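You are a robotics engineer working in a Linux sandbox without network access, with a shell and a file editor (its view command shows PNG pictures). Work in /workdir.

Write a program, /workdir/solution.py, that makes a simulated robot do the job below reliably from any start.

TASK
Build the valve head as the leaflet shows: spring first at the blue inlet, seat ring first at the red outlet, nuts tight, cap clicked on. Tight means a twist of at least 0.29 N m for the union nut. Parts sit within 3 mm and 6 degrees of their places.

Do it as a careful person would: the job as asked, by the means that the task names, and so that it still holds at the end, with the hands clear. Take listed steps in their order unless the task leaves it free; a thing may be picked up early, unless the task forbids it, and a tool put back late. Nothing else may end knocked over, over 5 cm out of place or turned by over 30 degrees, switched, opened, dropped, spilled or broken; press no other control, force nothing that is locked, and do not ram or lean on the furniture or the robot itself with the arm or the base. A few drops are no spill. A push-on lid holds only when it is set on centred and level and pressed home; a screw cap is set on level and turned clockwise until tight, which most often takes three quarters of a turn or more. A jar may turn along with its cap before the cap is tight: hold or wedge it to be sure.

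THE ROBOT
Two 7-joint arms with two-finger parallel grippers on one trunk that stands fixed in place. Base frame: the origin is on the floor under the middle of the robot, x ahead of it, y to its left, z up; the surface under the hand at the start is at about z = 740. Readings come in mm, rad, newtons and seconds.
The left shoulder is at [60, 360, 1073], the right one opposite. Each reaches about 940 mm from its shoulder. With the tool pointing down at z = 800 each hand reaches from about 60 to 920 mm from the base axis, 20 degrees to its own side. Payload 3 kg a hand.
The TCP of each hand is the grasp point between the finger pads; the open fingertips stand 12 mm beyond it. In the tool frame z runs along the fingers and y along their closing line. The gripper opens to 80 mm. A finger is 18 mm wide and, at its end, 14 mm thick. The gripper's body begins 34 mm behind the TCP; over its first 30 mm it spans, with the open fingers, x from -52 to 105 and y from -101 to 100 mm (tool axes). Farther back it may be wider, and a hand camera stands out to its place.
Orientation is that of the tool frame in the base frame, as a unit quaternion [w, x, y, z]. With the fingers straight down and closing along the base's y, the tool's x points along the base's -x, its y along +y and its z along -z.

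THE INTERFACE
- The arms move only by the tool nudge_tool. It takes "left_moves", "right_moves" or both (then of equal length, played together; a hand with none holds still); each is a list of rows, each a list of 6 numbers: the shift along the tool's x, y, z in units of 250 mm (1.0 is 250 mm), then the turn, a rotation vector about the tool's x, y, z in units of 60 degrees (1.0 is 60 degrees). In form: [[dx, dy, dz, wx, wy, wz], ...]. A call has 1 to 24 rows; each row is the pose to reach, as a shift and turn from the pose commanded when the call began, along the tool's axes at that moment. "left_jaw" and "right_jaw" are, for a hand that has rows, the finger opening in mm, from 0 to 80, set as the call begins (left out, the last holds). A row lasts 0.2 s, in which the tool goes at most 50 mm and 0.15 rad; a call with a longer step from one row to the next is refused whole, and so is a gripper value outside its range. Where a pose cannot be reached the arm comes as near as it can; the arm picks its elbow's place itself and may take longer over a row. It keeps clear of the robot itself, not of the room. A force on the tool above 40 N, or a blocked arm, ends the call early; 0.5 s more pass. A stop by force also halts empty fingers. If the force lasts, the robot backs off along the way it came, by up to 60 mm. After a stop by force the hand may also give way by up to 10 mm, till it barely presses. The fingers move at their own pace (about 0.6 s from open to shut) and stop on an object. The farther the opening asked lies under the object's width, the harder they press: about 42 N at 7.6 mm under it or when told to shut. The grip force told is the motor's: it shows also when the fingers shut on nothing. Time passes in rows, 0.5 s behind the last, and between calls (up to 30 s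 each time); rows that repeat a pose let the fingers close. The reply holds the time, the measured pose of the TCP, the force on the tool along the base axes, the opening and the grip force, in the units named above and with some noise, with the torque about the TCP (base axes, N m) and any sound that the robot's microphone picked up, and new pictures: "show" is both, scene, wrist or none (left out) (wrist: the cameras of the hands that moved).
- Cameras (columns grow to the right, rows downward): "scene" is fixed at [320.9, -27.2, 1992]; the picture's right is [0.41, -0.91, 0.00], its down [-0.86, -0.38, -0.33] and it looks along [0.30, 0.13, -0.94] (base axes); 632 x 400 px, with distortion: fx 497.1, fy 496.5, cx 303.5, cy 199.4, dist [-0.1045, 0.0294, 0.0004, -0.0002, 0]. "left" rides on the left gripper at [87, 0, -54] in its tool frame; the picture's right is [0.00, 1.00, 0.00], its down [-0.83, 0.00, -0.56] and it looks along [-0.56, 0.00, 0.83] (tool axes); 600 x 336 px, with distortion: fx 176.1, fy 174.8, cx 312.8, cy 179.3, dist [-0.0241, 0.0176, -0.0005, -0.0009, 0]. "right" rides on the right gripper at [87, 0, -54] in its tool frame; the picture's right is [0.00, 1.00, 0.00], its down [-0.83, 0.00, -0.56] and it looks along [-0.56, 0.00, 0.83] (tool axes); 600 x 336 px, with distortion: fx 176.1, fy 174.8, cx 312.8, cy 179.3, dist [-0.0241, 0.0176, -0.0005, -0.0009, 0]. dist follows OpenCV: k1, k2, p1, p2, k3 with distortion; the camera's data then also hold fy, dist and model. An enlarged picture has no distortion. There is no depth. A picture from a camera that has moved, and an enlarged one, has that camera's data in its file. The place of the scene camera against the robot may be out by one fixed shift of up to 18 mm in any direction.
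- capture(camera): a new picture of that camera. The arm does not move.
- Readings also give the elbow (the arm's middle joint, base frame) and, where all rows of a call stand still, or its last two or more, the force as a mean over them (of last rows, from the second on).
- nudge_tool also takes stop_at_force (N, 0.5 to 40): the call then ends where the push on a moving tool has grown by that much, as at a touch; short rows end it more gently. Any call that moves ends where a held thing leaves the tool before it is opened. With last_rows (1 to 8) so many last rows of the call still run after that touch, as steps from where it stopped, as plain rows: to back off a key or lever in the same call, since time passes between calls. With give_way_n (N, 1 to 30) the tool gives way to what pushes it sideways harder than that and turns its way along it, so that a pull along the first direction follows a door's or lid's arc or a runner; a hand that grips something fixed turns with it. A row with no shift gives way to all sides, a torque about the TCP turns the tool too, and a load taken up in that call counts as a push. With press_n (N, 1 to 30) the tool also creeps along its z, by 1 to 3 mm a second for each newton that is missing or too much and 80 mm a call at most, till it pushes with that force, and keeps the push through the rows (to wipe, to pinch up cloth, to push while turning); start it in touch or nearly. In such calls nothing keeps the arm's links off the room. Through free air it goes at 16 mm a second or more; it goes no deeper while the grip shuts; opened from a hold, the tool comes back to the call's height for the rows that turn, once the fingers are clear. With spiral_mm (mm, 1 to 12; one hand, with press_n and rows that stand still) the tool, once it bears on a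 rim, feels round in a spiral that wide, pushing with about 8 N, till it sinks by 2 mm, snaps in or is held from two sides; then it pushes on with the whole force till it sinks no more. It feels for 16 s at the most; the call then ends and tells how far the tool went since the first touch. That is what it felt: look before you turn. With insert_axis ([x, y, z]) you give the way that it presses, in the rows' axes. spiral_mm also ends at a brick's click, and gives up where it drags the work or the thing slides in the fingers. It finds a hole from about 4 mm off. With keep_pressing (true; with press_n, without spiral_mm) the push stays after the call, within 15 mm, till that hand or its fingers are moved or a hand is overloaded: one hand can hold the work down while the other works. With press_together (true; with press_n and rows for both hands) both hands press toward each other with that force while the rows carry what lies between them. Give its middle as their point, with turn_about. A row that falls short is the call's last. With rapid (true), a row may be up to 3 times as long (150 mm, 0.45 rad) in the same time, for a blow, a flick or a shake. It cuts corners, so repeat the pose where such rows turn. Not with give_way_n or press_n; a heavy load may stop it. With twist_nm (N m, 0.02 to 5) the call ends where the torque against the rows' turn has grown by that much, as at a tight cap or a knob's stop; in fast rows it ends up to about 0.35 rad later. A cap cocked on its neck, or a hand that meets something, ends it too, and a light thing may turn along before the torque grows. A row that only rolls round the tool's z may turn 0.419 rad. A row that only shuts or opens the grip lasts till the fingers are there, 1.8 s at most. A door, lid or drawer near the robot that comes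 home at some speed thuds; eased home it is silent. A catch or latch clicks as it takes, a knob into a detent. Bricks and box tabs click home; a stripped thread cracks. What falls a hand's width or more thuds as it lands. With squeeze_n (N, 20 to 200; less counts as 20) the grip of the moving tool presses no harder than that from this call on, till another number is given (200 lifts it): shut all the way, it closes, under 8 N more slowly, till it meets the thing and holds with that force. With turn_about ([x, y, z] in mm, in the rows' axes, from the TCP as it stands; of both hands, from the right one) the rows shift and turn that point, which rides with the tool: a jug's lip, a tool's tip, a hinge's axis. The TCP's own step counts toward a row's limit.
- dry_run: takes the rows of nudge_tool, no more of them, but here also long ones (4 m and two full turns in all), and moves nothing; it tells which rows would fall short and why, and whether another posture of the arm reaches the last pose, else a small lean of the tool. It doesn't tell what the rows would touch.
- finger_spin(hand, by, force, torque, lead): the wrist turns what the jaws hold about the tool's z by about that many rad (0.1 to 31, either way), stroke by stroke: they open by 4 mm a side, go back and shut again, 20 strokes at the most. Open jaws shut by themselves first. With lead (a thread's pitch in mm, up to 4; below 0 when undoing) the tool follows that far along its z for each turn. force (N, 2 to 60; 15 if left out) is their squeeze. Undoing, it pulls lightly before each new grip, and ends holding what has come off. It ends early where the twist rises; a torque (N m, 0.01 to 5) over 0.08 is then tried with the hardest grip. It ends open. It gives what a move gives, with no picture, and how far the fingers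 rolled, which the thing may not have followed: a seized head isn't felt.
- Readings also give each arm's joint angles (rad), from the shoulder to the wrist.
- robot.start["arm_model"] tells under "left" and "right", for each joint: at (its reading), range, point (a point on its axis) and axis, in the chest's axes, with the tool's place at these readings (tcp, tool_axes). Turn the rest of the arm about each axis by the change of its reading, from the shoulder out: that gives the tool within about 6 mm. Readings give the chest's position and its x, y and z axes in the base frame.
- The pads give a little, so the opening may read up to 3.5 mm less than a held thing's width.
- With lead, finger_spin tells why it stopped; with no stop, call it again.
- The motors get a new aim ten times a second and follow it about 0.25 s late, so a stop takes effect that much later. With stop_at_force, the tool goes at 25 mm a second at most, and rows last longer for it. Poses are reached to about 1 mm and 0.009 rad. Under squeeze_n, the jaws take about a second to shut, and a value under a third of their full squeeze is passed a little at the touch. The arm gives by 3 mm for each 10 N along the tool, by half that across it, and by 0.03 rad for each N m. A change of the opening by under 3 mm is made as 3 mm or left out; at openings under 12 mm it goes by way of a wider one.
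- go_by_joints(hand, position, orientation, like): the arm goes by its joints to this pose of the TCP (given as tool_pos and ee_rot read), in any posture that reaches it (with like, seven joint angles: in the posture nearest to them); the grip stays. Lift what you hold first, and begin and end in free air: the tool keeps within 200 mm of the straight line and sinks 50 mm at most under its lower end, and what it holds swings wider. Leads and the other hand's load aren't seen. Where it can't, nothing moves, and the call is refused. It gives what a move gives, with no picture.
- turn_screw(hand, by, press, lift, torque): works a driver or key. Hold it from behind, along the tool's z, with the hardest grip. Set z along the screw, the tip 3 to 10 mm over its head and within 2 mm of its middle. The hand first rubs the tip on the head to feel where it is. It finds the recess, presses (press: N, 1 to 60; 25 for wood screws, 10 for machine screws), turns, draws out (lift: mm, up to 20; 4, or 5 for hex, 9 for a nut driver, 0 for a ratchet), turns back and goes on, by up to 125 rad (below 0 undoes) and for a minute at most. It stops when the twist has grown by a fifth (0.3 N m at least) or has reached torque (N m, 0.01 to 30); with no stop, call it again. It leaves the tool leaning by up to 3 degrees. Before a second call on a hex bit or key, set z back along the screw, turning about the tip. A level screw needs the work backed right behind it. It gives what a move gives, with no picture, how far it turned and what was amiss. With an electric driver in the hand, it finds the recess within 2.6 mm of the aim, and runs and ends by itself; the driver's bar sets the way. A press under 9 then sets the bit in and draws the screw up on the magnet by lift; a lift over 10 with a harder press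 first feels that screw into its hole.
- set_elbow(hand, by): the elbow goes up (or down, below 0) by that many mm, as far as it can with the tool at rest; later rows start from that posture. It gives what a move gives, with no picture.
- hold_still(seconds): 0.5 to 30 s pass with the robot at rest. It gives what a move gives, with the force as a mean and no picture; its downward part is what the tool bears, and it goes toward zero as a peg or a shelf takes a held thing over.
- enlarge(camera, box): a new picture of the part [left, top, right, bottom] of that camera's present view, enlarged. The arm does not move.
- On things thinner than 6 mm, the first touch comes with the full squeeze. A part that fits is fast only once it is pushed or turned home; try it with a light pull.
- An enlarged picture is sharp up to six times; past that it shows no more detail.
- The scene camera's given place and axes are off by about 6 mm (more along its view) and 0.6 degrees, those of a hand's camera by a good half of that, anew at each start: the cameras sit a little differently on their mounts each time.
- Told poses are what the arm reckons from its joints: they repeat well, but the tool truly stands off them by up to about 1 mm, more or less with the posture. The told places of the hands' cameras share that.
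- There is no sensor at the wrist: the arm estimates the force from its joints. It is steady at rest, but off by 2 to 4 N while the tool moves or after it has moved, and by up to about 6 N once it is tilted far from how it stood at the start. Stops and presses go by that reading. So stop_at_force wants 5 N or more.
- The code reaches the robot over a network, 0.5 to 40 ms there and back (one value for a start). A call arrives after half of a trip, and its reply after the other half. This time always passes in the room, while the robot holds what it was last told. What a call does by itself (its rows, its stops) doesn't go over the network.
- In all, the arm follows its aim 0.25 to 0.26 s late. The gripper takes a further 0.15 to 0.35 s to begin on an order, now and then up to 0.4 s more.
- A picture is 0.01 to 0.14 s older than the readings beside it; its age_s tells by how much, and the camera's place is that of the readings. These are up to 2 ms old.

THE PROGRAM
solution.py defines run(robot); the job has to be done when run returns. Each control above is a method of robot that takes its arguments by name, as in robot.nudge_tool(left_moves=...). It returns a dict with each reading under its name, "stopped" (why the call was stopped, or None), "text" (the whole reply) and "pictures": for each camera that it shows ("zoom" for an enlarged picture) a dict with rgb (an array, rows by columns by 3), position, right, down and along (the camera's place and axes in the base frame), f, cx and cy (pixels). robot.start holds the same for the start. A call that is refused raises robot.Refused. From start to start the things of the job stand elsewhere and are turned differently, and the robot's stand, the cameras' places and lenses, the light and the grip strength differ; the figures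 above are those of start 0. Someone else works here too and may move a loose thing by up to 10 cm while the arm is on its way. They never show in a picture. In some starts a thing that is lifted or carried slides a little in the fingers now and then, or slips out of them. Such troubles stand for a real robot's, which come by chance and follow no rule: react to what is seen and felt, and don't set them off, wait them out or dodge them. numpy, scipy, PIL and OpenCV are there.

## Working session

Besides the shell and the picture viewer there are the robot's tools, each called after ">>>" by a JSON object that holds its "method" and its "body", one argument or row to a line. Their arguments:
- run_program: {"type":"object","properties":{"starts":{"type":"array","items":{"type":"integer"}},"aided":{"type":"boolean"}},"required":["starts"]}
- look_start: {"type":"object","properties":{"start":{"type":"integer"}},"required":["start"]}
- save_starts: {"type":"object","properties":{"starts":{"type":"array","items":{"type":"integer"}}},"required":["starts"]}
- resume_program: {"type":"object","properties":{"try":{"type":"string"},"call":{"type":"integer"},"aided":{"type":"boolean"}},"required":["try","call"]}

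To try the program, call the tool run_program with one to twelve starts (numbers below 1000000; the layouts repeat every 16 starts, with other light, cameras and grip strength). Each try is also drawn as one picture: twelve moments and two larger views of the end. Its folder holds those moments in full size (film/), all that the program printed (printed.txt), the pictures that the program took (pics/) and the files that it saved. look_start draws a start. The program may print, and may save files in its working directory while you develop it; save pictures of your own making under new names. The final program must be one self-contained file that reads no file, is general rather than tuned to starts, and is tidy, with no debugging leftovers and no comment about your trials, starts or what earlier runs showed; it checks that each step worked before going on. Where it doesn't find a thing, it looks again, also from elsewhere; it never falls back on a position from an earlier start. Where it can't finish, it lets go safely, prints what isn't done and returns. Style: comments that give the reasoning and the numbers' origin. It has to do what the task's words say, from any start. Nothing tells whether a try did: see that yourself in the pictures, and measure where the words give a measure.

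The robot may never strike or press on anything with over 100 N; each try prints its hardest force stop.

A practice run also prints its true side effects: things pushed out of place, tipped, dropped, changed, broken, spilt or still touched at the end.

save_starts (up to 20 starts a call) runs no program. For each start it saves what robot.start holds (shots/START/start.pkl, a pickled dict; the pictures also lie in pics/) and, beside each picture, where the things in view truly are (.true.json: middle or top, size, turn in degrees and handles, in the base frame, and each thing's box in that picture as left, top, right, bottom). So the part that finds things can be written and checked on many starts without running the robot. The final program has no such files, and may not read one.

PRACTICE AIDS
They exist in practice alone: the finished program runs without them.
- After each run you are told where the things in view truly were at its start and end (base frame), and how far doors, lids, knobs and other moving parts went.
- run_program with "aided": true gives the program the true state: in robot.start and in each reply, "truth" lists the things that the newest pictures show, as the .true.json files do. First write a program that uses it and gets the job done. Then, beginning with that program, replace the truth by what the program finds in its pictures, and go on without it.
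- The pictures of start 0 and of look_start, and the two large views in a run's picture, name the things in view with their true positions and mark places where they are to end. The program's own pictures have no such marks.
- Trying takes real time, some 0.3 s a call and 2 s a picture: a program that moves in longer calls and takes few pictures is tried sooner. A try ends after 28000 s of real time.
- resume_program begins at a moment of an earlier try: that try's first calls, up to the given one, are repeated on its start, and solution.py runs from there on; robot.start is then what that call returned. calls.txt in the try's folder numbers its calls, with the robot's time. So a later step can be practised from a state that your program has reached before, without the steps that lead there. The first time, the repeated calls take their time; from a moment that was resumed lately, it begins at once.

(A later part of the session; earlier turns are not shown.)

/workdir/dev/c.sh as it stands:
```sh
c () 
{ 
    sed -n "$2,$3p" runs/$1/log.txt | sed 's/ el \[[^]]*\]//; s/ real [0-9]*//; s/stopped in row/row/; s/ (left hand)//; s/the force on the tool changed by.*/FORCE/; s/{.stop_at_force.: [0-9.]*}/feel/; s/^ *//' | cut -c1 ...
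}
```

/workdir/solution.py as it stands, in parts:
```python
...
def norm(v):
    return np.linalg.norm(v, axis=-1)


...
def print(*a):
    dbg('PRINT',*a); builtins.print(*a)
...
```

>>> {"method": "run_program", "body": {
  "starts": [0,8,11,14,1,4,5,15,13,9],
  "aided": true
}}

```text
start 0: the program ran to its end; ended at 211 s after 147 calls; force stops 0; side effects: none; picture: runs/026_start0/film.png
truly, at the start (base frame, mm): valve head body middle [628.0, -9.0, 773.0], turned 76.0 degrees; valve spring middle [554.0, 158.0, 750.0], turned 79.0 degrees; valve ball middle [714.0, 74.0, 751.0], turned -16.0 degrees; seat ring middle [615.0, 116.0, 746.0], turned -62.0 degrees; red gasket middle [837.0, 112.0, 756.0], turned -90.0 degrees; seat ring middle [616.0, 207.0, 746.0], turned 94.0 degrees; valve ball middle [680.0, 159.0, 751.0], turned 5.0 degrees; valve spring middle [739.0, 308.0, 750.0], turned -90.0 degrees; red gasket middle [832.0, 15.0, 755.0], turned -99.0 degrees; barbed hose tail middle [759.0, 147.0, 762.0], turned -56.0 degrees; filling nozzle middle [820.0, 202.0, 767.0], turned 100.0 degrees; union nut middle [561.0, 318.0, 749.0], turned 1.0 degrees; union nut middle [838.0, 287.0, 749.0], turned 31.0 degrees; nozzle cap middle [786.0, 433.0, 750.0], turned -148.0 degrees; coil nut middle [667.0, -207.0, 746.0], turned -90.0 degrees; coil nut middle [742.0, -207.0, 746.0], turned -90.0 degrees
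truly, at the end (base frame, mm): valve head body middle [628.0, -9.0, 773.0], turned 76.0 degrees; valve spring middle [554.0, 158.0, 750.0], turned 79.0 degrees; valve ball middle [714.0, 74.0, 751.0], turned -16.0 degrees; seat ring middle [615.0, 116.0, 746.0], turned -62.0 degrees; red gasket middle [837.0, 112.0, 756.0], turned -90.0 degrees; seat ring middle [616.0, 207.0, 746.0], turned 94.0 degrees; valve ball middle [680.0, 159.0, 751.0], turned 5.0 degrees; valve spring middle [739.0, 308.0, 750.0], turned -90.0 degrees; red gasket middle [832.0, 15.0, 755.0], turned -99.0 degrees; barbed hose tail middle [759.0, 147.0, 762.0], turned -56.0 degrees; filling nozzle middle [820.0, 202.0, 767.0], turned 100.0 degrees; union nut middle [561.0, 318.0, 749.0], turned 1.0 degrees; union nut middle [838.0, 287.0, 749.0], turned 31.0 degrees; nozzle cap middle [786.0, 433.0, 750.0], turned -148.0 degrees; coil nut middle [817.0, -207.0, 746.0], turned -90.0 degrees; coil nut middle [742.0, -207.0, 746.0], turned -90.0 degrees
call last):
  File "solution.py", line 1568, in run
    try: _job.run()
         ~~~~~~~~^^
  File "solution.py", line 1474, in run
    self.fit(self.steps[0])
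    ~~~~~~~~^^^^^^^^^^^^^^^
  File "solution.py", line 1547, in g
    try: r=f(self,*a,**k)
           ~^^^^^^^^^^^^^
  File "solution.py", line 1432, in fit
    self.pick(shape)
    ~~~~~~~~~^^^^^^^
  File "solution.py", line 1547, in g
    try: r=f(self,*a,**k)
           ~^^^^^^^^^^^^^
  File "solution.py", line 1124, in pick
    self.travel(grip.at + 40 * UP, grip.axes, jaw=grip.gap)
    ~~~~~~~~~~~^^^^^^^^^^^^^^^^^^^^^^^^^^^^^^^^^^^^^^^^^^^^
  File "solution.py", line 908, in travel
    and hand.sweep([*way[1:], way[-1], *[(level(at) + UP * last, axes)] * 2]))
        ~~~~~~~~~~^^^^^^^^^^^^^^^^^^^^^^^^^^^^^^^^^^^^^^^^^^^^^^^^^^^^^^^^^^^
  File "solution.py", line 599, in sweep
    if not self.play(part):
           ~~~~~~~~~^^^^^^
  File "solution.py", line 570, in play
    reply = self.rig.call("nudge_tool", **{f"{self.side}_moves": rows}, **options)
  File "solution.py", line 1499, in _mycall
    t=time.time(); r=_call(self,name,**k)
                     ~~~~~^^^^^^^^^^^^^^^
  File "solution.py", line 474, in call
    reply = getattr(self.robot, name)(**arguments)
           ~~~~~~~~~~~~^^
Refused: row 1 steps farther than a row can; nothing moved

start 8: the program ran to its end; ended at 569 s after 401 calls; force stops 0; side effects: none; picture: runs/026_start8/film.png
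truly, at the start (base frame, mm): valve head body middle [642.0, -50.0, 773.0], turned -10.0 degrees; valve spring middle [618.0, 184.0, 750.0], turned -61.0 degrees; valve ball middle [707.0, 27.0, 751.0], turned 20.0 degrees; seat ring middle [743.0, 217.0, 746.0], turned -69.0 degrees; red gasket middle [837.0, 112.0, 756.0], turned -90.0 degrees; seat ring middle [840.0, 280.0, 746.0], turned 30.0 degrees; valve ball middle [764.0, -40.0, 751.0], turned 94.0 degrees; valve spring middle [669.0, 303.0, 750.0], turned -59.0 degrees; red gasket middle [826.0, 38.0, 753.0], turned -91.0 degrees; barbed hose tail middle [705.0, 121.0, 762.0], turned -119.0 degrees; filling nozzle middle [597.0, 253.0, 767.0], turned 49.0 degrees; union nut middle [490.0, 301.0, 749.0], turned 57.0 degrees; union nut middle [651.0, 420.0, 749.0], turned -23.0 degrees; nozzle cap middle [842.0, 218.0, 750.0], turned -177.0 degrees; coil nut middle [667.0, -207.0, 746.0], turned -90.0 degrees; coil nut middle [742.0, -207.0, 746.0], turned -90.0 degrees
truly, at the end (base frame, mm): valve head body middle [642.0, -50.0, 773.0], turned -10.0 degrees; valve spring middle [618.0, 184.0, 750.0], turned -61.0 degrees; valve ball middle [707.0, 27.0, 751.0], turned 20.0 degrees; seat ring middle [743.0, 217.0, 746.0], turned -69.0 degrees; red gasket middle [837.0, 112.0, 756.0], turned -90.0 degrees; seat ring middle [840.0, 280.0, 746.0], turned 30.0 degrees; valve ball middle [764.0, -40.0, 751.0], turned 94.0 degrees; valve spring middle [669.0, 303.0, 750.0], turned -59.0 degrees; red gasket middle [829.0, 29.0, 753.0], turned -107.0 degrees; barbed hose tail middle [705.0, 121.0, 762.0], turned -119.0 degrees; filling nozzle middle [597.0, 253.0, 767.0], turned 49.0 degrees; union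 nut middle [490.0, 301.0, 749.0], turned 57.0 degrees; union nut middle [651.0, 420.0, 749.0], turned -23.0 degrees; nozzle cap middle [842.0, 218.0, 750.0], turned -177.0 degrees; valve head leaflet middle [1016.0, 96.0, 873.0], turned -98.0 degrees; coil nut middle [742.0, -207.0, 746.0], turned -90.0 degrees
Trying again: the fingers did not close on the gasket as they should.
Trying again: the fingers did not close on the gasket as they should.
Trying again: the fingers did not close on the gasket as they should.
Trying again: the fingers did not close on the gasket as they should.
Trying again: the fingers did not close on the gasket as they should.
Trying again: the fingers did not close on the gasket as they should.
Trying again: the fingers did not close on the gasket as they should.
Trying again: the fingers did not close on the gasket as they should.
Trying again: the fingers did not close on the gasket as they should.
Trying again: the rack is in the way of the fingers.
Trying again: the fingers did not close on the gasket as they should.
Trying again: the fingers did not close on the gasket as they should.
^
  File "solution.py", line 1432, in fit
    self.pick(shape)
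    ~~~~~~~~~^^^^^^^
  File "solution.py", line 1547, in g
    try: r=f(self,*a,**k)
           ~^^^^^^^^^^^^^
  File "solution.py", line 1115, in pick
    self.employ(grip.hand)
    ~~~~~~~~~~~^^^^^^^^^^^
  File "solution.py", line 1016, in employ
    self.use(hand)
    ~~~~~~~~^^^^^^
  File "solution.py", line 864, in use
    self.park(self.hands[hand is self.hands[0]])
    ~~~~~~~~~^^^^^^^^^^^^^^^^^^^^^^^^^^^^^^^^^^^
  File "solution.py", line 877, in park
    self.travel(self.lookout(hand), DOWN)
    ~~~~~~~~~~~^^^^^^^^^^^^^^^^^^^^^^^^^^
  File "solution.py", line 908, in travel
    and hand.sweep([*way[1:], way[-1], *[(level(at) + UP * last, axes)] * 2]))
        ~~~~~~~~~~^^^^^^^^^^^^^^^^^^^^^^^^^^^^^^^^^^^^^^^^^^^^^^^^^^^^^^^^^^^
  File "solution.py", line 599, in sweep
    if not self.play(part):
           ~~~~~~~~~^^^^^^
  File "solution.py", line 570, in play
    reply = self.rig.call("nudge_tool", **{f"{self.side}_moves": rows}, **options)
  File "solution.py", line 1499, in _mycall
    t=time.time(); r=_call(self,name,**k)
                     ~~~~~^^^^^^^^^^^^^^^
  File "solution.py", line 474, in call
    reply = getattr(self.robot, name)(**arguments)
           ~~~~~~~~~~~~^^
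Refused: row 1 steps farther than a row can; nothing moved

start 11: the program ran to its end; ended at 796 s after 587 calls; force stops 0; side effects: none; picture: runs/026_start11/film.png
truly, at the start (base frame, mm): valve head body middle [506.0, -32.0, 773.0], turned 110.0 degrees; valve spring middle [589.0, 214.0, 750.0], turned -126.0 degrees; valve ball middle [601.0, -92.0, 751.0], turned 172.0 degrees; seat ring middle [591.0, 101.0, 746.0], turned -121.0 degrees; red gasket middle [733.0, 114.0, 756.0], turned -88.0 degrees; seat ring middle [753.0, 239.0, 746.0], turned -133.0 degrees; valve ball middle [756.0, -154.0, 751.0], turned 122.0 degrees; valve spring middle [544.0, 295.0, 750.0], turned -70.0 degrees; red gasket middle [738.0, 2.0, 748.0], turned -102.0 degrees; barbed hose tail middle [700.0, 446.0, 762.0], turned -60.0 degrees; filling nozzle middle [631.0, 336.0, 767.0], turned -10.0 degrees; union nut middle [460.0, 236.0, 749.0], turned -30.0 degrees; union nut middle [514.0, 412.0, 749.0], turned -177.0 degrees; nozzle cap middle [824.0, 362.0, 750.0], turned 145.0 degrees; coil nut middle [567.0, -207.0, 746.0], turned -90.0 degrees; coil nut middle [642.0, -207.0, 746.0], turned -90.0 degrees
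truly, at the end (base frame, mm): valve head body middle [506.0, -32.0, 773.0], turned 110.0 degrees; valve spring middle [589.0, 214.0, 750.0], turned -126.0 degrees; valve ball middle [601.0, -92.0, 751.0], turned 172.0 degrees; seat ring middle [591.0, 101.0, 746.0], turned -121.0 degrees; red gasket middle [529.0, -72.0, 792.0], turned 0.0 degrees; seat ring middle [753.0, 239.0, 746.0], turned -133.0 degrees; valve ball middle [756.0, -154.0, 751.0], turned 122.0 degrees; valve spring middle [544.0, 295.0, 750.0], turned -70.0 degrees; red gasket middle [529.0, -72.0, 771.0], turned -169.0 degrees; barbed hose tail middle [700.0, 446.0, 762.0], turned -60.0 degrees; filling nozzle middle [631.0, 336.0, 767.0], turned -10.0 degrees; union nut middle [460.0, 236.0, 749.0], turned -30.0 degrees; union nut middle [514.0, 412.0, 749.0], turned -177.0 degrees; nozzle cap middle [824.0, 362.0, 750.0], turned 145.0 degrees; coil nut middle [567.0, -207.0, 746.0], turned -90.0 degrees; blue valve middle [692.0, -367.0, 773.0], turned -90.0 degrees
Trying again: the fingers did not close on the gasket as they should.
Trying again: the fingers did not close on the gasket as they should.
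Trying again: the fingers did not close on the gasket as they should.
Trying again: the fingers did not close on the gasket as they should.
Trying again: the fingers did not close on the gasket as they should.
Trying again: the fingers did not close on the gasket as they should.
Trying again: the gasket is not in the blue port.
Trying again: the fingers did not close on the gasket as they should.
Trying again: the gasket is not in the blue port.
Giving up: no gasket is to be seen. Not done: gasket at the blue port, gasket at the red port

start 14: the program ran to its end; ended at 947 s after 711 calls; force stops 0; side effects: none; picture: runs/026_start14/film.png
truly, at the start (base frame, mm): valve head body middle [660.0, 135.0, 773.0], turned -75.0 degrees; valve spring middle [777.0, 274.0, 750.0], turned -76.0 degrees; valve ball middle [717.0, 16.0, 751.0], turned -17.0 degrees; seat ring middle [832.0, 238.0, 746.0], turned -96.0 degrees; red gasket middle [837.0, 162.0, 756.0], turned -90.0 degrees; seat ring middle [748.0, 355.0, 746.0], turned -73.0 degrees; valve ball middle [659.0, 25.0, 751.0], turned -26.0 degrees; valve spring middle [625.0, 252.0, 750.0], turned 153.0 degrees; red gasket middle [835.0, 79.0, 756.0], turned -86.0 degrees; barbed hose tail middle [763.0, -55.0, 762.0], turned -159.0 degrees; filling nozzle middle [917.0, 492.0, 767.0], turned 65.0 degrees; union nut middle [587.0, 346.0, 749.0], turned 55.0 degrees; union nut middle [782.0, 425.0, 749.0], turned -14.0 degrees; nozzle cap middle [850.0, 375.0, 750.0], turned -97.0 degrees; coil nut middle [667.0, -157.0, 746.0], turned -90.0 degrees; coil nut middle [742.0, -157.0, 746.0], turned -90.0 degrees
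truly, at the end (base frame, mm): valve head body middle [660.0, 135.0, 773.0], turned -75.0 degrees; valve spring middle [777.0, 274.0, 750.0], turned -76.0 degrees; valve ball middle [717.0, 16.0, 751.0], turned -17.0 degrees; seat ring middle [832.0, 238.0, 746.0], turned -96.0 degrees; red gasket middle [642.0, 178.0, 767.0], turned 109.0 degrees; seat ring middle [748.0, 355.0, 746.0], turned -73.0 degrees; valve ball middle [659.0, 25.0, 751.0], turned -26.0 degrees; valve spring middle [625.0, 252.0, 750.0], turned 153.0 degrees; red gasket middle [642.0, 177.0, 802.0], turned -44.0 degrees; barbed hose tail middle [763.0, -55.0, 762.0], turned -159.0 degrees; filling nozzle middle [917.0, 492.0, 767.0], turned 65.0 degrees; union nut middle [587.0, 346.0, 749.0], turned 55.0 degrees; union nut middle [782.0, 425.0, 749.0], turned -14.0 degrees; nozzle cap middle [850.0, 375.0, 750.0], turned -97.0 degrees
Trying again: the fingers did not close on the gasket as they should.
Trying again: the fingers did not close on the gasket as they should.
Trying again: the fingers did not close on the gasket as they should.
Trying again: the fingers did not close on the gasket as they should.
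Trying again: the fingers did not close on the gasket as they should.
Trying again: the fingers did not close on the gasket as they should.
Trying again: the gasket is not in the blue port.
Trying again: the fingers did not close on the gasket as they should.
Trying again: the fingers did not close on the gasket as they should.
Trying again: the fingers did not close on the gasket as they should.
Giving up: no gasket is to be seen. Not done: gasket at the red port

start 1: the program ran to its end; ended at 239 s after 170 calls; force stops 0; side effects: none; picture: runs/026_start1/film.png
truly, at the start (base frame, mm): valve head body middle [496.0, 26.0, 773.0], turned -62.0 degrees; valve spring middle [642.0, 172.0, 750.0], turned 107.0 degrees; valve ball middle [657.0, 90.0, 751.0], turned -81.0 degrees; seat ring middle [618.0, 228.0, 746.0], turned -106.0 degrees; red gasket middle [734.0, 125.0, 756.0], turned -83.0 degrees; seat ring middle [563.0, 338.0, 746.0], turned -16.0 degrees; valve ball middle [596.0, 62.0, 751.0], turned -143.0 degrees; valve spring middle [481.0, 297.0, 750.0], turned -110.0 degrees; red gasket middle [733.0, -6.0, 752.0], turned -72.0 degrees; barbed hose tail middle [717.0, 194.0, 762.0], turned 69.0 degrees; filling nozzle middle [693.0, 257.0, 767.0], turned -171.0 degrees; union nut middle [501.0, 415.0, 749.0], turned -171.0 degrees; union nut middle [666.0, 441.0, 749.0], turned 3.0 degrees; nozzle cap middle [624.0, 351.0, 750.0], turned -9.0 degrees; coil nut middle [642.0, -207.0, 746.0], turned -90.0 degrees; coil nut middle [717.0, -207.0, 746.0], turned -90.0 degrees
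truly, at the end (base frame, mm): valve head body middle [496.0, 26.0, 773.0], turned -62.0 degrees; valve spring middle [642.0, 172.0, 750.0], turned 107.0 degrees; valve ball middle [657.0, 90.0, 751.0], turned -81.0 degrees; seat ring middle [618.0, 228.0, 746.0], turned -106.0 degrees; red gasket middle [734.0, 125.0, 756.0], turned -83.0 degrees; seat ring middle [563.0, 338.0, 746.0], turned -16.0 degrees; valve ball middle [596.0, 62.0, 751.0], turned -143.0 degrees; valve spring middle [481.0, 297.0, 750.0], turned -110.0 degrees; red gasket middle [468.0, 63.0, 766.0], turned 167.0 degrees; barbed hose tail middle [717.0, 194.0, 762.0], turned 69.0 degrees; filling nozzle middle [693.0, 257.0, 767.0], turned -171.0 degrees; union nut middle [501.0, 415.0, 749.0], turned -171.0 degrees; union nut middle [666.0, 441.0, 749.0], turned 3.0 degrees; nozzle cap middle [624.0, 351.0, 750.0], turned -9.0 degrees; coil nut middle [567.0, -207.0, 746.0], turned -90.0 degrees; blue valve middle [692.0, -367.0, 773.0], turned -90.0 degrees
Giving up: the gasket is stuck in the blue port. Not done: gasket at the blue port, gasket at the red port

start 4: the program ran to its end; ended at 817 s after 602 calls; force stops 0; side effects: none; picture: runs/026_start4/film.png
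truly, at the start (base frame, mm): valve head body middle [487.0, 2.0, 773.0], turned -52.0 degrees; valve spring middle [586.0, 154.0, 750.0], turned -104.0 degrees; valve ball middle [690.0, 179.0, 751.0], turned -96.0 degrees; seat ring middle [639.0, 59.0, 746.0], turned 155.0 degrees; red gasket middle [737.0, 112.0, 756.0], turned -90.0 degrees; seat ring middle [658.0, 205.0, 746.0], turned -130.0 degrees; valve ball middle [616.0, -37.0, 751.0], turned -165.0 degrees; valve spring middle [511.0, 298.0, 750.0], turned -88.0 degrees; red gasket middle [742.0, -14.0, 752.0], turned -88.0 degrees; barbed hose tail middle [805.0, 69.0, 762.0], turned 51.0 degrees; filling nozzle middle [729.0, 341.0, 767.0], turned -129.0 degrees; union nut middle [584.0, 431.0, 749.0], turned 99.0 degrees; union nut middle [583.0, 347.0, 749.0], turned -160.0 degrees; nozzle cap middle [654.0, 262.0, 750.0], turned -61.0 degrees; coil nut middle [567.0, -207.0, 746.0], turned -90.0 degrees; coil nut middle [642.0, -207.0, 746.0], turned -90.0 degrees
truly, at the end (base frame, mm): valve head body middle [486.0, 2.0, 773.0], turned -52.0 degrees; valve spring middle [586.0, 154.0, 750.0], turned -104.0 degrees; valve ball middle [690.0, 179.0, 751.0], turned -96.0 degrees; seat ring middle [639.0, 59.0, 746.0], turned 155.0 degrees; red gasket middle [452.0, 34.0, 771.0], turned -152.0 degrees; seat ring middle [658.0, 205.0, 746.0], turned -130.0 degrees; valve ball middle [616.0, -37.0, 751.0], turned -165.0 degrees; valve spring middle [511.0, 298.0, 750.0], turned -88.0 degrees; red gasket middle [452.0, 34.0, 804.0], turned 64.0 degrees; barbed hose tail middle [805.0, 69.0, 762.0], turned 51.0 degrees; filling nozzle middle [729.0, 341.0, 767.0], turned -129.0 degrees; union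 nut middle [584.0, 431.0, 749.0], turned 99.0 degrees; union nut middle [583.0, 347.0, 749.0], turned -160.0 degrees; nozzle cap middle [654.0, 262.0, 750.0], turned -61.0 degrees; coil nut middle [567.0, -207.0, 746.0], turned -90.0 degrees; blue valve middle [692.0, -367.0, 773.0], turned -90.0 degrees
Trying again: the fingers did not close on the gasket as they should.
Trying again: the gasket is not in the blue port.
Trying again: the fingers did not close on the gasket as they should.
Trying again: the fingers did not close on the gasket as they should.
Trying again: the fingers did not close on the gasket as they should.
Trying again: the fingers did not close on the gasket as they should.
Trying again: the fingers did not close on the gasket as they should.
Giving up: no gasket is to be seen. Not done: gasket at the red port

start 5: the program ran to its end; ended at 935 s after 645 calls; force stops 0; side effects: none; picture: runs/026_start5/film.png
truly, at the start (base frame, mm): valve head body middle [555.0, -24.0, 773.0], turned 3.0 degrees; valve spring middle [601.0, 164.0, 750.0], turned -54.0 degrees; valve ball middle [446.0, 29.0, 751.0], turned 71.0 degrees; seat ring middle [512.0, 86.0, 746.0], turned -95.0 degrees; red gasket middle [737.0, 112.0, 756.0], turned -90.0 degrees; seat ring middle [634.0, 284.0, 746.0], turned -102.0 degrees; valve ball middle [802.0, 96.0, 751.0], turned 47.0 degrees; valve spring middle [571.0, 297.0, 750.0], turned 77.0 degrees; red gasket middle [723.0, 52.0, 755.0], turned -91.0 degrees; barbed hose tail middle [756.0, 225.0, 762.0], turned 159.0 degrees; filling nozzle middle [744.0, 306.0, 767.0], turned -110.0 degrees; union nut middle [557.0, 414.0, 749.0], turned -90.0 degrees; union nut middle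 [672.0, 420.0, 749.0], turned -90.0 degrees; nozzle cap middle [725.0, 436.0, 750.0], turned -95.0 degrees; coil nut middle [567.0, -207.0, 746.0], turned -90.0 degrees; coil nut middle [642.0, -207.0, 746.0], turned -90.0 degrees
truly, at the end (base frame, mm): valve head body middle [554.0, -24.0, 773.0], turned 2.0 degrees; valve spring middle [601.0, 164.0, 750.0], turned -54.0 degrees; valve ball middle [446.0, 29.0, 751.0], turned 71.0 degrees; seat ring middle [512.0, 86.0, 746.0], turned -95.0 degrees; red gasket middle [509.0, -33.0, 803.0], turned -7.0 degrees; seat ring middle [634.0, 284.0, 746.0], turned -102.0 degrees; valve ball middle [802.0, 96.0, 751.0], turned 47.0 degrees; valve spring middle [571.0, 297.0, 750.0], turned 77.0 degrees; red gasket middle [507.0, -32.0, 771.0], turned 71.0 degrees; barbed hose tail middle [756.0, 225.0, 762.0], turned 159.0 degrees; filling nozzle middle [744.0, 306.0, 767.0], turned -110.0 degrees; union nut middle [557.0, 414.0, 749.0], turned -90.0 degrees; union nut middle [672.0, 420.0, 749.0], turned -90.0 degrees; nozzle cap middle [725.0, 436.0, 750.0], turned -95.0 degrees; coil nut middle [567.0, -207.0, 746.0], turned -90.0 degrees; blue valve middle [692.0, -367.0, 773.0], turned -90.0 degrees
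Trying again: the fingers did not close on the gasket as they should.
Trying again: the fingers did not close on the gasket as they should.
Trying again: the fingers did not close on the gasket as they should.
Trying again: the fingers did not close on the gasket as they should.
Trying again: the fingers did not close on the gasket as they should.
Trying again: the fingers did not close on the gasket as they should.
Trying again: the fingers met something above the gasket.
Trying again: the fingers did not close on the gasket as they should.
Trying again: the fingers did not close on the gasket as they should.
Trying again: the gasket is not in the blue port.
Giving up: no gasket is to be seen. Not done: gasket at the red port

start 15: the program ran to its end; ended at 384 s after 296 calls; force stops 0; side effects: head gasket1 is still touched; picture: runs/026_start15/film.png
truly, at the start (base frame, mm): valve head body middle [564.0, 96.0, 773.0], turned -151.0 degrees; valve spring middle [554.0, 273.0, 750.0], turned -61.0 degrees; valve ball middle [835.0, 138.0, 751.0], turned 89.0 degrees; seat ring middle [690.0, 242.0, 746.0], turned -68.0 degrees; red gasket middle [776.0, 157.0, 756.0], turned -88.0 degrees; seat ring middle [798.0, 265.0, 746.0], turned -91.0 degrees; valve ball middle [765.0, -102.0, 751.0], turned -177.0 degrees; valve spring middle [621.0, 338.0, 750.0], turned 109.0 degrees; red gasket middle [788.0, 47.0, 752.0], turned -86.0 degrees; barbed hose tail middle [700.0, 129.0, 762.0], turned 100.0 degrees; filling nozzle middle [873.0, 506.0, 767.0], turned -20.0 degrees; union nut middle [584.0, 443.0, 749.0], turned -157.0 degrees; union nut middle [738.0, 455.0, 749.0], turned 75.0 degrees; nozzle cap middle [769.0,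 386.0, 750.0], turned -151.0 degrees; coil nut middle [692.0, -157.0, 746.0], turned -90.0 degrees; coil nut middle [617.0, -157.0, 746.0], turned -90.0 degrees
truly, at the end (base frame, mm): valve head body middle [564.0, 96.0, 773.0], turned -151.0 degrees; valve spring middle [554.0, 273.0, 750.0], turned -61.0 degrees; valve ball middle [835.0, 138.0, 751.0], turned 89.0 degrees; seat ring middle [690.0, 242.0, 746.0], turned -68.0 degrees; red gasket middle [600.0, 124.0, 802.0], turned 122.0 degrees; seat ring middle [798.0, 265.0, 746.0], turned -91.0 degrees; valve ball middle [765.0, -102.0, 751.0], turned -177.0 degrees; valve spring middle [621.0, 338.0, 750.0], turned 109.0 degrees; red gasket middle [791.0, 48.0, 1028.0], turned -72.0 degrees; barbed hose tail middle [700.0, 129.0, 762.0], turned 100.0 degrees; filling nozzle middle [873.0, 506.0, 767.0], turned -20.0 degrees; union nut middle [584.0, 443.0, 749.0], turned -157.0 degrees; union nut middle [738.0, 455.0, 749.0], turned 75.0 degrees; nozzle cap middle [769.0, 386.0, 750.0], turned -151.0 degrees; valve head leaflet middle [967.0, 180.0, 873.0], turned -91.0 degrees; coil nut middle [767.0, -157.0, 746.0], turned -90.0 degrees
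Trying again: the fingers did not close on the gasket as they should.
Trying again: the gasket slipped out of the fingers.
Trying again: the fingers did not close on the gasket as they should.
Trying again: there is no free place on the mat.
Trying again: there is no free place on the mat.
Trying again: there is no free place on the mat.
Trying again: there is no free place on the mat.
Trying again: there is no free place on the mat.
Trying again: there is no free place on the mat.
Trying again: there is no free place on the mat.
Trying again: there is no free place on the mat.
Trying again: there is no free place on the mat.
Trying again: there is no free place on the mat.
Trying again: there is no free place on the mat.
Trying again: there is no free place on the mat.
Trying again: there is no free place on the mat.
Trying again: there is no free place on the mat.
Giving up: the gasket could not be fitted to the red port. Not done: gasket at the red port
Trying again: there is no free place on the mat.
Trying again: there is no free place on the mat.
Trying again: there is no free place on the mat.

start 13: the program ran to its end; ended at 357 s after 270 calls; force stops 0; side effects: head gasket1 is still touched; picture: runs/026_start13/film.png
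truly, at the start (base frame, mm): valve head body middle [659.0, 44.0, 773.0], turned -93.0 degrees; valve spring middle [709.0, 207.0, 750.0], turned -82.0 degrees; valve ball middle [765.0, -60.0, 751.0], turned -176.0 degrees; seat ring middle [766.0, 124.0, 746.0], turned -65.0 degrees; red gasket middle [834.0, 118.0, 756.0], turned -96.0 degrees; seat ring middle [774.0, 211.0, 746.0], turned 33.0 degrees; valve ball middle [584.0, 183.0, 751.0], turned -176.0 degrees; valve spring middle [644.0, 238.0, 750.0], turned -82.0 degrees; red gasket middle [837.0, 54.0, 756.0], turned -90.0 degrees; barbed hose tail middle [579.0, 260.0, 762.0], turned 69.0 degrees; filling nozzle middle [849.0, 254.0, 767.0], turned -129.0 degrees; union nut middle [615.0, 454.0, 749.0], turned 28.0 degrees; union nut middle [737.0, 356.0, 749.0], turned -141.0 degrees; nozzle cap middle [807.0, 400.0, 750.0], turned 13.0 degrees; coil nut middle [667.0, -207.0, 746.0], turned -90.0 degrees; coil nut middle [742.0, -207.0, 746.0], turned -90.0 degrees
truly, at the end (base frame, mm): valve head body middle [659.0, 44.0, 773.0], turned -93.0 degrees; valve spring middle [709.0, 207.0, 750.0], turned -82.0 degrees; valve ball middle [765.0, -60.0, 751.0], turned -176.0 degrees; seat ring middle [766.0, 124.0, 746.0], turned -65.0 degrees; red gasket middle [654.0, 90.0, 804.0], turned 19.0 degrees; seat ring middle [774.0, 211.0, 746.0], turned 33.0 degrees; valve ball middle [584.0, 183.0, 751.0], turned -176.0 degrees; valve spring middle [644.0, 238.0, 750.0], turned -82.0 degrees; red gasket middle [837.0, 54.0, 1051.0], turned -90.0 degrees; barbed hose tail middle [579.0, 260.0, 762.0], turned 69.0 degrees; filling nozzle middle [849.0, 254.0, 767.0], turned -129.0 degrees; union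 nut middle [615.0, 454.0, 749.0], turned 28.0 degrees; union nut middle [737.0, 356.0, 749.0], turned -141.0 degrees; nozzle cap middle [807.0, 400.0, 750.0], turned 13.0 degrees; valve head leaflet middle [1018.0, 133.0, 873.0], turned -86.0 degrees; coil nut middle [817.0, -207.0, 746.0], turned -90.0 degrees
Trying again: the fingers did not close on the gasket as they should.
Trying again: the fingers did not close on the gasket as they should.
Trying again: the fingers did not close on the gasket as they should.
Trying again: there is no free place on the mat.
Trying again: there is no free place on the mat.
Trying again: there is no free place on the mat.
Trying again: there is no free place on the mat.
Trying again: there is no free place on the mat.
Trying again: there is no free place on the mat.
Trying again: there is no free place on the mat.
Trying again: there is no free place on the mat.
Trying again: there is no free place on the mat.
Trying again: there is no free place on the mat.
Trying again: there is no free place on the mat.
Trying again: there is no free place on the mat.
Trying again: there is no free place on the mat.
Trying again: there is no free place on the mat.
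Trying again: there is no free place on the mat.
Trying again: there is no free place on the mat.
Giving up: the gasket could not be fitted to the red port. Not done: gasket at the red port
Trying again: there is no free place on the mat.
Trying again: there is no free place on the mat.
Trying again: there is no free place on the mat.

start 9: the program ran to its end; ended at 431 s after 325 calls; force stops 1, the hardest at 40 N; side effects: none; picture: runs/026_start9/film.png
truly, at the start (base frame, mm): valve head body middle [527.0, 168.0, 773.0], turned -162.0 degrees; valve spring middle [606.0, 344.0, 750.0], turned 77.0 degrees; valve ball middle [738.0, 341.0, 751.0], turned -45.0 degrees; seat ring middle [648.0, 238.0, 746.0], turned 97.0 degrees; red gasket middle [738.0, 219.0, 756.0], turned -94.0 degrees; seat ring middle [718.0, 288.0, 746.0], turned 66.0 degrees; valve ball middle [504.0, 20.0, 751.0], turned 65.0 degrees; valve spring middle [613.0, 448.0, 750.0], turned -45.0 degrees; red gasket middle [737.0, 119.0, 755.0], turned -88.0 degrees; barbed hose tail middle [649.0, 72.0, 762.0], turned 44.0 degrees; filling nozzle middle [838.0, 512.0, 767.0], turned -117.0 degrees; union nut middle [528.0, 511.0, 749.0], turned -17.0 degrees; union nut middle [737.0, 517.0, 749.0], turned -179.0 degrees; nozzle cap middle [693.0, 418.0, 750.0], turned -72.0 degrees; coil nut middle [567.0, -107.0, 746.0], turned -90.0 degrees; coil nut middle [642.0, -107.0, 746.0], turned -90.0 degrees
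truly, at the end (base frame, mm): valve head body middle [527.0, 168.0, 773.0], turned -162.0 degrees; valve spring middle [606.0, 344.0, 750.0], turned 77.0 degrees; valve ball middle [738.0, 341.0, 751.0], turned -45.0 degrees; seat ring middle [648.0, 238.0, 746.0], turned 97.0 degrees; red gasket middle [569.0, 189.0, 772.0], turned -65.0 degrees; seat ring middle [718.0, 288.0, 746.0], turned 66.0 degrees; valve ball middle [504.0, 20.0, 751.0], turned 65.0 degrees; valve spring middle [613.0, 448.0, 750.0], turned -45.0 degrees; red gasket middle [658.0, 153.0, 776.0], turned -139.0 degrees; barbed hose tail middle [651.0, 148.0, 762.0], turned 40.0 degrees; filling nozzle middle [838.0, 512.0, 767.0], turned -117.0 degrees; union nut middle [528.0, 511.0, 749.0], turned -17.0 degrees; union nut middle [737.0, 517.0, 749.0], turned -179.0 degrees; nozzle cap middle [693.0, 418.0, 750.0], turned -72.0 degrees; coil nut middle [567.0, -107.0, 746.0], turned -90.0 degrees; coil nut middle [642.0, -107.0, 746.0], turned -90.0 degrees
Trying again: the arm was stopped on its way.
Trying again: the gasket is no longer where it was.
Trying again: the gasket slipped out of the fingers.
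Trying again: the gasket is not in the blue port.
Trying again: the arm was stopped on its way.
d is self.hands[0]])
    ~~~~~~~~~^^^^^^^^^^^^^^^^^^^^^^^^^^^^^^^^^^^
  File "solution.py", line 877, in park
    self.travel(self.lookout(hand), DOWN)
    ~~~~~~~~~~~^^^^^^^^^^^^^^^^^^^^^^^^^^
  File "solution.py", line 908, in travel
    and hand.sweep([*way[1:], way[-1], *[(level(at) + UP * last, axes)] * 2]))
        ~~~~~~~~~~^^^^^^^^^^^^^^^^^^^^^^^^^^^^^^^^^^^^^^^^^^^^^^^^^^^^^^^^^^^
  File "solution.py", line 598, in sweep
    self.tuck(6 if max(self.sign * at[1] for at, _ in part) > 150 else 20)
    ~~~~~~~~~^^^^^^^^^^^^^^^^^^^^^^^^^^^^^^^^^^^^^^^^^^^^^^^^^^^^^^^^^^^^^
  File "solution.py", line 590, in tuck
    self.rig.call("go_by_joints", hand=self.side, position=self.aim[0].tolist(), like=np.radians(like).tolist(),
    ~~~~~~~~~~~~~^^^^^^^^^^^^^^^^^^^^^^^^^^^^^^^^^^^^^^^^^^^^^^^^^^^^^^^^^^^^^^^^^^^^^^^^^^^^^^^^^^^^^^^^^^^^^^^
                  orientation=np.roll(Rotation.from_matrix(self.aim[1]).as_quat(), 1).tolist())
                  ^^^^^^^^^^^^^^^^^^^^^^^^^^^^^^^^^^^^^^^^^^^^^^^^^^^^^^^^^^^^^^^^^^^^^^^^^^^^^
  File "solution.py", line 1499, in _mycall
    t=time.time(); r=_call(self,name,**k)
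                     ~~~~~^^^^^^^^^^^^^^^
  File "solution.py", line 474, in call
    reply = getattr(self.robot, name)(**arguments)
           ~~~~~~~~~~~~^^
Refused: it found no way there; nothing moved
```

```bash
cd /workdir; . dev/c.sh; for s in 8 11 14 13; do echo == $s; n=$(grep -n "did not close" runs/026_start$s/log.txt | head -1 | cut -d: -f1); c 026_start$s $((n-19)) $n | grep -v "n=9\|tuck"; done
```

```text
== 8
mv l t=110.1 n=2 {'left_jaw': 47.0} p=[827.9, 39.6, 819.5] gap 47.2/0.0 F [-2.0, -0.8, 1.3] Tz 0.22 
> examine [] call 75
fit#28 [examine] gasket at [826.1, 37.4, 753.3] tilt 17.4 score 0.87 col 1.00 | err [0.1, -0.6, 0.3] tilt 17
mv l t=114.3 n=6  p=[800.7, 51.3, 818.9] gap 47.2/0.0 F [-1.3, -0.2, 3.4] Tz -0.18 
fit#29 [examine] gasket at [826.2, 37.4, 754.0] tilt 17.9 score 0.88 col 1.00 | err [0.2, -0.6, 1.0] tilt 17
> plan [] call 79
grip left [825.8, 37.1, 767.9] yaw -150 pitch -32 lack 169.1
mv l t=116.8 n=6  p=[826.0, 37.9, 807.5] gap 47.2/0.0 F [-1.4, -0.7, 2.8] Tz -0.15 
fit#30 [pick] gasket at [826.5, 37.3, 754.0] tilt 17.9 score 0.90 col 1.00 | err [0.5, -0.7, 1.0] tilt 17
rack [837.7, 41.0, 740.3] yaw 0.0 score 0.64
mv l t=117.8 n=2  p=[826.1, 36.7, 807.9] gap 47.2/0.1 F [-1.2, -0.8, 2.7] Tz 0.01 
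mv l t=119.7 n=7 feel p=[825.8, 37.4, 778.0] gap 47.2/0.1 F [-1.8, 0.1, 3.1] Tz 0.01 
mv l t=121.6 n=7 feel p=[825.7, 37.2, 767.8] gap 47.2/0.0 F [-0.6, -0.3, 3.8] Tz -0.08 
> close_on [] call 84
mv l t=123.1 n=2 {'squeeze_n': 20, 'left_jaw': 30.0} p=[825.7, 37.2, 767.8] gap 34.6/18.2 F [-0.5, -0.5, 3.7] Tz -0.07 
mv l t=123.9 n=6  p=[826.2, 36.9, 773.6] gap 28.4/1.6 F [-2.1, 0.2, 1.6] Tz -0.19 ['row 3: the held thing left the tool; the commanded pose is now the measured one']
mv l t=125.7 n=2 {'left_jaw': 25.0} p=[826.3, 37.0, 773.6] gap 25.4/0.1 F [-2.1, 0.0, 1.5] Tz -0.2 
mv l t=127.0 n=2 {'left_jaw': 47.0} p=[826.3, 37.0, 773.6] gap 47.5/0.0 F [-2.0, 0.0, 1.7] Tz -0.19 
PRINT Trying again: the fingers did not close on the gasket as they should.
== 11
fit#28 [examine] gasket at [738.6, 1.9, 748.4] tilt 0.2 score 0.88 col 1.00 | err [0.6, -0.1, 0.4] tilt 0
mv l t=109.0 n=2  p=[714.3, 16.4, 813.1] gap 46.8/0.1 F [-0.4, -2.8, -0.1] Tz 0.07 
fit#29 [examine] gasket at [738.6, 2.0, 748.6] tilt 0.2 score 0.86 col 1.00 | err [0.6, 0.0, 0.6] tilt 0
> plan [] call 77
grip left [738.6, 2.0, 758.4] yaw -50 pitch 0 lack 0.7
fit#30 [pick] gasket at [738.6, 2.0, 748.6] tilt 0.2 score 0.87 col 1.00 | err [0.6, 0.0, 0.6] tilt 0
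rack [736.8, 41.4, 740.3] yaw 0.0 score 0.78
mv l t=113.0 n=2  p=[738.3, 2.0, 798.2] gap 46.8/0.1 F [-1.1, 0.1, -0.9] Tz -0.06 
mv l t=114.9 n=7 feel p=[738.8, 1.6, 768.1] gap 46.8/0.0 F [0.3, -2.5, 2.4] Tz -0.05 
mv l t=116.6 n=6 feel p=[739.1, 2.0, 758.5] gap 46.8/0.1 F [0.6, -0.3, 0.8] Tz -0.03 
mv l t=117.5 n=2  p=[739.1, 2.0, 758.4] gap 46.8/0.1 F [1.1, -1.5, 0.9] Tz 0.01 
mv l t=118.4 n=2  p=[738.3, 2.0, 758.4] gap 46.8/0.2 F [-2.6, -2.4, 2.8] Tz -0.01 
> close_on [] call 84
mv l t=120.1 n=2 {'squeeze_n': 20, 'left_jaw': 30.0} p=[738.4, 2.2, 758.5] gap 34.6/20.0 F [-3.1, -2.4, 2.2] Tz 0.01 
mv l t=121.2 n=6  p=[738.6, 2.2, 767.6] gap 29.9/0.3 F [-0.6, -1.0, 0.6] Tz -0.09 ['row 5: the held thing left the tool; the commanded pose is now the measured one']
mv l t=122.5 n=2 {'left_jaw': 25.0} p=[738.7, 2.2, 767.6] gap 24.8/0.0 F [-0.3, -0.8, 0.8] Tz -0.08 
mv l t=123.9 n=2 {'left_jaw': 47.0} p=[738.7, 2.2, 767.6] gap 46.8/0.1 F [-0.2, -0.8, 0.8] Tz -0.08 
PRINT Trying again: the fingers did not close on the gasket as they should.
== 14
fit#33 [examine] gasket at [761.8, 209.4, 743.5] tilt 0.5 score 0.87 col 1.00 | err [0.8, -1.6, 1.5] tilt 0
mv l t=162.4 n=2  p=[736.8, 220.2, 808.2] gap 46.0/0.0 F [-1.2, -1.2, -0.9] Tz -0.14 
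fit#34 [examine] gasket at [761.6, 209.2, 743.0] tilt 0.6 score 0.86 col 1.00 | err [0.6, -1.8, 1.0] tilt 0
fit#35 [examine] gasket at [761.5, 209.0, 742.6] tilt 0.0 score 0.82 col 1.00 | err [0.5, -2.0, 0.6] tilt 0
> plan [] call 117
grip left [761.5, 209.0, 753.0] yaw -110 pitch 0 lack 4.9
mv l t=165.1 n=8  p=[761.3, 208.8, 793.1] gap 46.0/0.1 F [-1.5, -1.2, -1.1] Tz -0.16 
fit#36 [pick] gasket at [761.6, 209.1, 742.6] tilt 0.0 score 0.84 col 1.00 | err [0.6, -1.9, 0.6] tilt 0
mv l t=166.1 n=2  p=[761.3, 208.8, 793.2] gap 46.0/0.1 F [-1.5, -1.2, -1.1] Tz -0.16 
mv l t=168.2 n=8 feel p=[762.1, 209.5, 763.3] gap 46.0/0.0 F [-0.8, -0.9, -0.9] Tz -0.06 
mv l t=169.1 n=2  p=[761.0, 209.1, 763.1] gap 46.0/0.2 F [-0.9, -0.4, 0.0] Tz -0.05 
mv l t=171.0 n=7 feel p=[761.7, 208.8, 752.9] gap 46.0/0.0 F [0.2, -0.6, 2.4] Tz -0.1 
> close_on [] call 123
mv l t=172.5 n=2 {'squeeze_n': 20, 'left_jaw': 30.0} p=[761.7, 208.8, 753.3] gap 29.0/1.5 F [-0.2, 0.3, 3.1] Tz -0.16 
mv l t=174.2 n=6  p=[761.4, 209.0, 764.9] gap 28.8/1.0 F [0.2, -0.3, -1.8] Tz -0.29 
mv l t=175.8 n=2 {'left_jaw': 25.0} p=[761.4, 209.1, 764.9] gap 25.8/0.0 F [0.1, -0.3, -1.9] Tz -0.29 
mv l t=177.1 n=2 {'left_jaw': 47.0} p=[761.4, 209.1, 764.8] gap 46.8/0.1 F [0.0, -0.4, -1.7] Tz -0.29 
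PRINT Trying again: the fingers did not close on the gasket as they should.
== 13
fit#28 [examine] gasket at [834.8, 118.5, 756.9] tilt 1.9 score 0.83 col 1.00 | err [0.8, 0.5, 0.9] tilt 0
mv l t=116.4 n=6  p=[804.6, 127.9, 817.9] gap 47.1/0.1 F [0.9, -1.6, -0.2] Tz -0.03 
fit#29 [examine] gasket at [834.8, 118.2, 757.8] tilt 1.6 score 0.76 col 1.00 | err [0.8, 0.2, 1.8] tilt 0
> plan [] call 81
grip left [832.0, 117.5, 767.3] yaw -30 pitch 10 lack 4.0
mv l t=122.9 n=4  p=[831.8, 117.7, 807.5] gap 47.1/0.0 F [1.6, 1.1, -0.1] Tz -0.06 
fit#30 [pick] gasket at [834.5, 118.2, 757.8] tilt 1.6 score 0.80 col 1.00 | err [0.5, 0.2, 1.8] tilt 0
rack [837.1, 41.5, 740.8] yaw -0.1 score 0.43
mv l t=124.0 n=2  p=[833.6, 119.1, 807.5] gap 47.1/0.0 F [1.6, 0.1, -0.7] Tz 0.19 
mv l t=125.9 n=7 feel p=[833.8, 118.9, 777.4] gap 47.1/0.1 F [1.3, 0.4, -0.3] Tz 0.06 
mv l t=127.6 n=6 feel p=[833.5, 118.8, 767.8] gap 47.1/0.1 F [0.7, -0.4, 0.2] Tz 0.05 
> close_on [] call 88
mv l t=129.7 n=2 {'squeeze_n': 20, 'left_jaw': 30.0} p=[833.5, 118.5, 768.2] gap 28.6/1.6 F [0.1, -0.7, -0.2] Tz -0.04 
mv l t=131.4 n=6  p=[833.3, 118.4, 779.3] gap 28.6/0.8 F [1.2, 0.2, 0.9] Tz 0.1 
mv l t=132.7 n=2 {'left_jaw': 25.0} p=[833.4, 118.4, 779.2] gap 24.6/0.1 F [1.3, 0.3, 0.9] Tz 0.11 
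mv l t=134.1 n=2 {'left_jaw': 47.0} p=[833.4, 118.4, 779.2] gap 46.6/0.0 F [1.3, 0.2, 0.9] Tz 0.09 
PRINT Trying again: the fingers did not close on the gasket as they should.
```

```bash
cd /workdir; sed -n 120,128p runs/026_start14/calls.txt | cut -c1-150; sed -n 82,88p runs/026_start11/calls.txt | cut -c1-150; cat > dev/raw.py <<'E'
import numpy as np
from scipy.spatial.transform import Rotation as R
class X:
    def __init__(s,robot): s.r=robot; s.last=robot.start
    @property
    def p(s): return np.array(s.last['left_tool_pos'])
    @property
    def A(s): return R.from_quat(np.roll(s.last['left_ee_rot'],-1)).as_matrix()
    def mv(s,ds,tag='',**k):
        s.last=s.r.nudge_tool(left_moves=[list(np.array(d,float)@s.A/250)+[0,0,0] for d in ds],**k)
        if tag: s.say(tag)
    def to(s,p,step=3,**k):
        d=np.array(p)-s.p; n=min(23,int(np.linalg.norm(d)/step)+1); s.mv([d*(i+1)/n for i in range(n)]+[d],**k)
    def jaw(s,g,tag='',n=2,**k): s.mv([[0,0,0]]*n,tag,left_jaw=g,**k)
    def thing(s,name='red gasket'):
        t=[t for t in s.r.enlarge(camera='left',box=[200,150,400,300])['truth'] if t['name']==name]
        return min(t,key=lambda t:np.linalg.norm(s.p-t['centre'])) if t else None
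    def say(s,tag):
        t=s.thing(); print(tag,s.p,s.last['left_finger_gap'],s.last['left_grip_force'],t and (t['centre'],t['tilt'],t['size']),(s.last['stopped'] or '')[:40])
E
cat dev/raw.py - > solution.py <<'E'
def run(robot):
    x=X(robot); p=x.p
    for name,a,b in (('A',30,25),('B',25,20),('C',0,None),('D',28,None),('E',32,None)):
        x.jaw(a,name+' close',squeeze_n=20,n=5); x.to(p+[0,0,10],tag=' lift')
        if b: x.jaw(b,' second')
        else: x.to(p+[0,0,60],step=30,tag=' fast')
        x.to(p); x.jaw(47,' open')
E
```

```text
120 166.1 s nudge_tool
121 168.2 s nudge_tool
122 169.1 s nudge_tool
123 171.0 s nudge_tool
124 172.5 s nudge_tool
125 174.2 s nudge_tool
126 175.8 s nudge_tool
127 177.1 s nudge_tool
128 178.5 s nudge_tool
82 116.6 s nudge_tool
83 117.5 s nudge_tool
84 118.4 s nudge_tool
85 120.1 s nudge_tool
86 121.2 s nudge_tool
87 122.5 s nudge_tool
88 123.9 s nudge_tool
```

>>> {"method": "resume_program", "body": {
  "try": "026_start14",
  "call": 123,
  "aided": true
}}

```text
start 14: the program ran to its end; ended at 220 s after 45 calls; force stops 0; side effects: head gasket0 is still touched; picture: runs/027_start14/film.png
truly, at the start (base frame, mm): valve head body middle [660.0, 135.0, 773.0], turned -75.0 degrees; valve spring middle [777.0, 274.0, 750.0], turned -76.0 degrees; valve ball middle [717.0, 16.0, 751.0], turned -17.0 degrees; seat ring middle [832.0, 238.0, 746.0], turned -96.0 degrees; red gasket middle [837.0, 162.0, 756.0], turned -90.0 degrees; seat ring middle [748.0, 355.0, 746.0], turned -73.0 degrees; valve ball middle [659.0, 25.0, 751.0], turned -26.0 degrees; valve spring middle [625.0, 252.0, 750.0], turned 153.0 degrees; red gasket middle [835.0, 79.0, 756.0], turned -86.0 degrees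; barbed hose tail middle [763.0, -55.0, 762.0], turned -159.0 degrees; filling nozzle middle [917.0, 492.0, 767.0], turned 65.0 degrees; union nut middle [587.0, 346.0, 749.0], turned 55.0 degrees; union nut middle [782.0, 425.0, 749.0], turned -14.0 degrees; nozzle cap middle [850.0, 375.0, 750.0], turned -97.0 degrees; coil nut middle [667.0, -157.0, 746.0], turned -90.0 degrees; coil nut middle [742.0, -157.0, 746.0], turned -90.0 degrees
truly, at the end (base frame, mm): valve head body middle [660.0, 135.0, 773.0], turned -75.0 degrees; valve spring middle [777.0, 274.0, 750.0], turned -76.0 degrees; valve ball middle [717.0, 16.0, 751.0], turned -17.0 degrees; seat ring middle [832.0, 238.0, 746.0], turned -96.0 degrees; red gasket middle [784.0, 202.0, 756.0], turned 26.0 degrees; seat ring middle [748.0, 355.0, 746.0], turned -73.0 degrees; valve ball middle [659.0, 25.0, 751.0], turned -26.0 degrees; valve spring middle [625.0, 252.0, 750.0], turned 153.0 degrees; red gasket middle [835.0, 79.0, 756.0], turned -86.0 degrees; barbed hose tail middle [763.0, -55.0, 762.0], turned -159.0 degrees; filling nozzle middle [917.0, 492.0, 767.0], turned 65.0 degrees; union nut middle [587.0, 346.0, 749.0], turned 55.0 degrees; union nut middle [782.0, 425.0, 749.0], turned -14.0 degrees; nozzle cap middle [850.0, 375.0, 750.0], turned -97.0 degrees; valve head leaflet middle [996.0, 102.0, 873.0], turned -89.0 degrees; coil nut middle [742.0, -157.0, 746.0], turned -90.0 degrees
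A close [761.7 208.9 753.3] 28.8 1.5 ([762.0, 211.0, 742.0], 0, [36.0, 36.0, 4.0]) 
 lift [761.4 209.1 762.1] 28.8 0.7 ([762.0, 211.0, 751.0], 0, [36.0, 36.0, 4.0]) 
 second [761.5 209.1 762.1] 25.8 0.0 ([762.0, 211.0, 742.0], 0, [36.0, 36.0, 4.0]) 
 open [762.1 208.8 757.1] 46.8 0.0 ([762.0, 211.0, 742.0], 0, [36.0, 36.0, 4.0]) 
B close [762.2 208.8 757.2] 25.8 0.0 ([762.0, 211.0, 742.0], 0, [36.0, 36.0, 4.0]) 
 lift [761.4 209.  758.3] 25.8 0.0 ([762.0, 211.0, 742.0], 0, [36.0, 36.0, 4.0]) 
 second [761.4 209.1 758.4] 19.8 0.0 ([762.0, 211.0, 742.0], 0, [36.0, 36.0, 4.0]) 
 open [761.6 208.9 757.1] 46.5 0.1 ([763.0, 211.0, 742.0], 0, [36.0, 36.0, 4.0]) 
C close [761.8 208.9 757.3] 0.0 4.6 ([762.0, 211.0, 742.0], 0, [36.0, 36.0, 4.0]) 
 lift [761.8 209.  759.1] 0.0 4.8 ([762.0, 211.0, 742.0], 0, [36.0, 36.0, 4.0]) 
 fast [761.  208.2 812. ] 0.0 5.0 ([762.0, 211.0, 742.0], 0, [36.0, 36.0, 4.0]) 
 open [762.5 208.9 756.8] 46.8 0.0 ([762.0, 211.0, 742.0], 0, [36.0, 36.0, 4.0]) 
D close [762.6 208.9 757.3] 28.0 0.1 ([763.0, 211.0, 742.0], 0, [36.0, 36.0, 4.0]) 
 lift [761.2 209.4 759.4] 28.0 0.0 ([763.0, 211.0, 742.0], 0, [36.0, 36.0, 4.0]) 
 fast [761.2 208.6 812.3] 28.0 0.0 ([763.0, 211.0, 742.0], 0, [36.0, 36.0, 4.0]) 
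 open [762.7 209.1 757.3] 47.0 0.0 ([763.0, 211.0, 742.0], 0, [36.0, 36.0, 4.0]) 
E close [762.7 209.1 757.4] 33.0 0.2 ([763.0, 211.0, 742.0], 0, [36.0, 36.0, 4.0]) 
 lift [761.4 208.8 758.5] 33.0 0.1 ([762.0, 211.0, 742.0], 0, [36.0, 36.0, 4.0]) 
 fast [761.9 208.8 813.5] 33.0 0.1 ([762.0, 211.0, 742.0], 0, [36.0, 36.0, 4.0]) 
 open [761.9 208.8 756.9] 47.0 0.1 ([784.0, 202.0, 756.0], 118, [36.0, 36.0, 4.0])
```

```bash
cd /workdir; cat dev/raw.py - > solution.py <<'E'
def run(robot):
    x=X(robot); p=x.p; off=p-x.thing()['centre']
    for name,a,b in (('B',25,20),('D',28,None),('E',32,None),('F',20,None),('C',0,None)):
        x.jaw(a,name+' close',squeeze_n=20,n=5); x.to(p+[0,0,10],tag=' lift')
        if b: x.jaw(b,' second')
        else: x.to(p+[0,0,60],step=30,tag=' fast'); x.to(p+[0,0,5])
        x.jaw(50,' open'); x.to(p+[0,0,10]); p=off+x.thing()['centre']; x.to(p+[0,0,10]); x.to(p,step=2)
E
```

```text
(no output)
```

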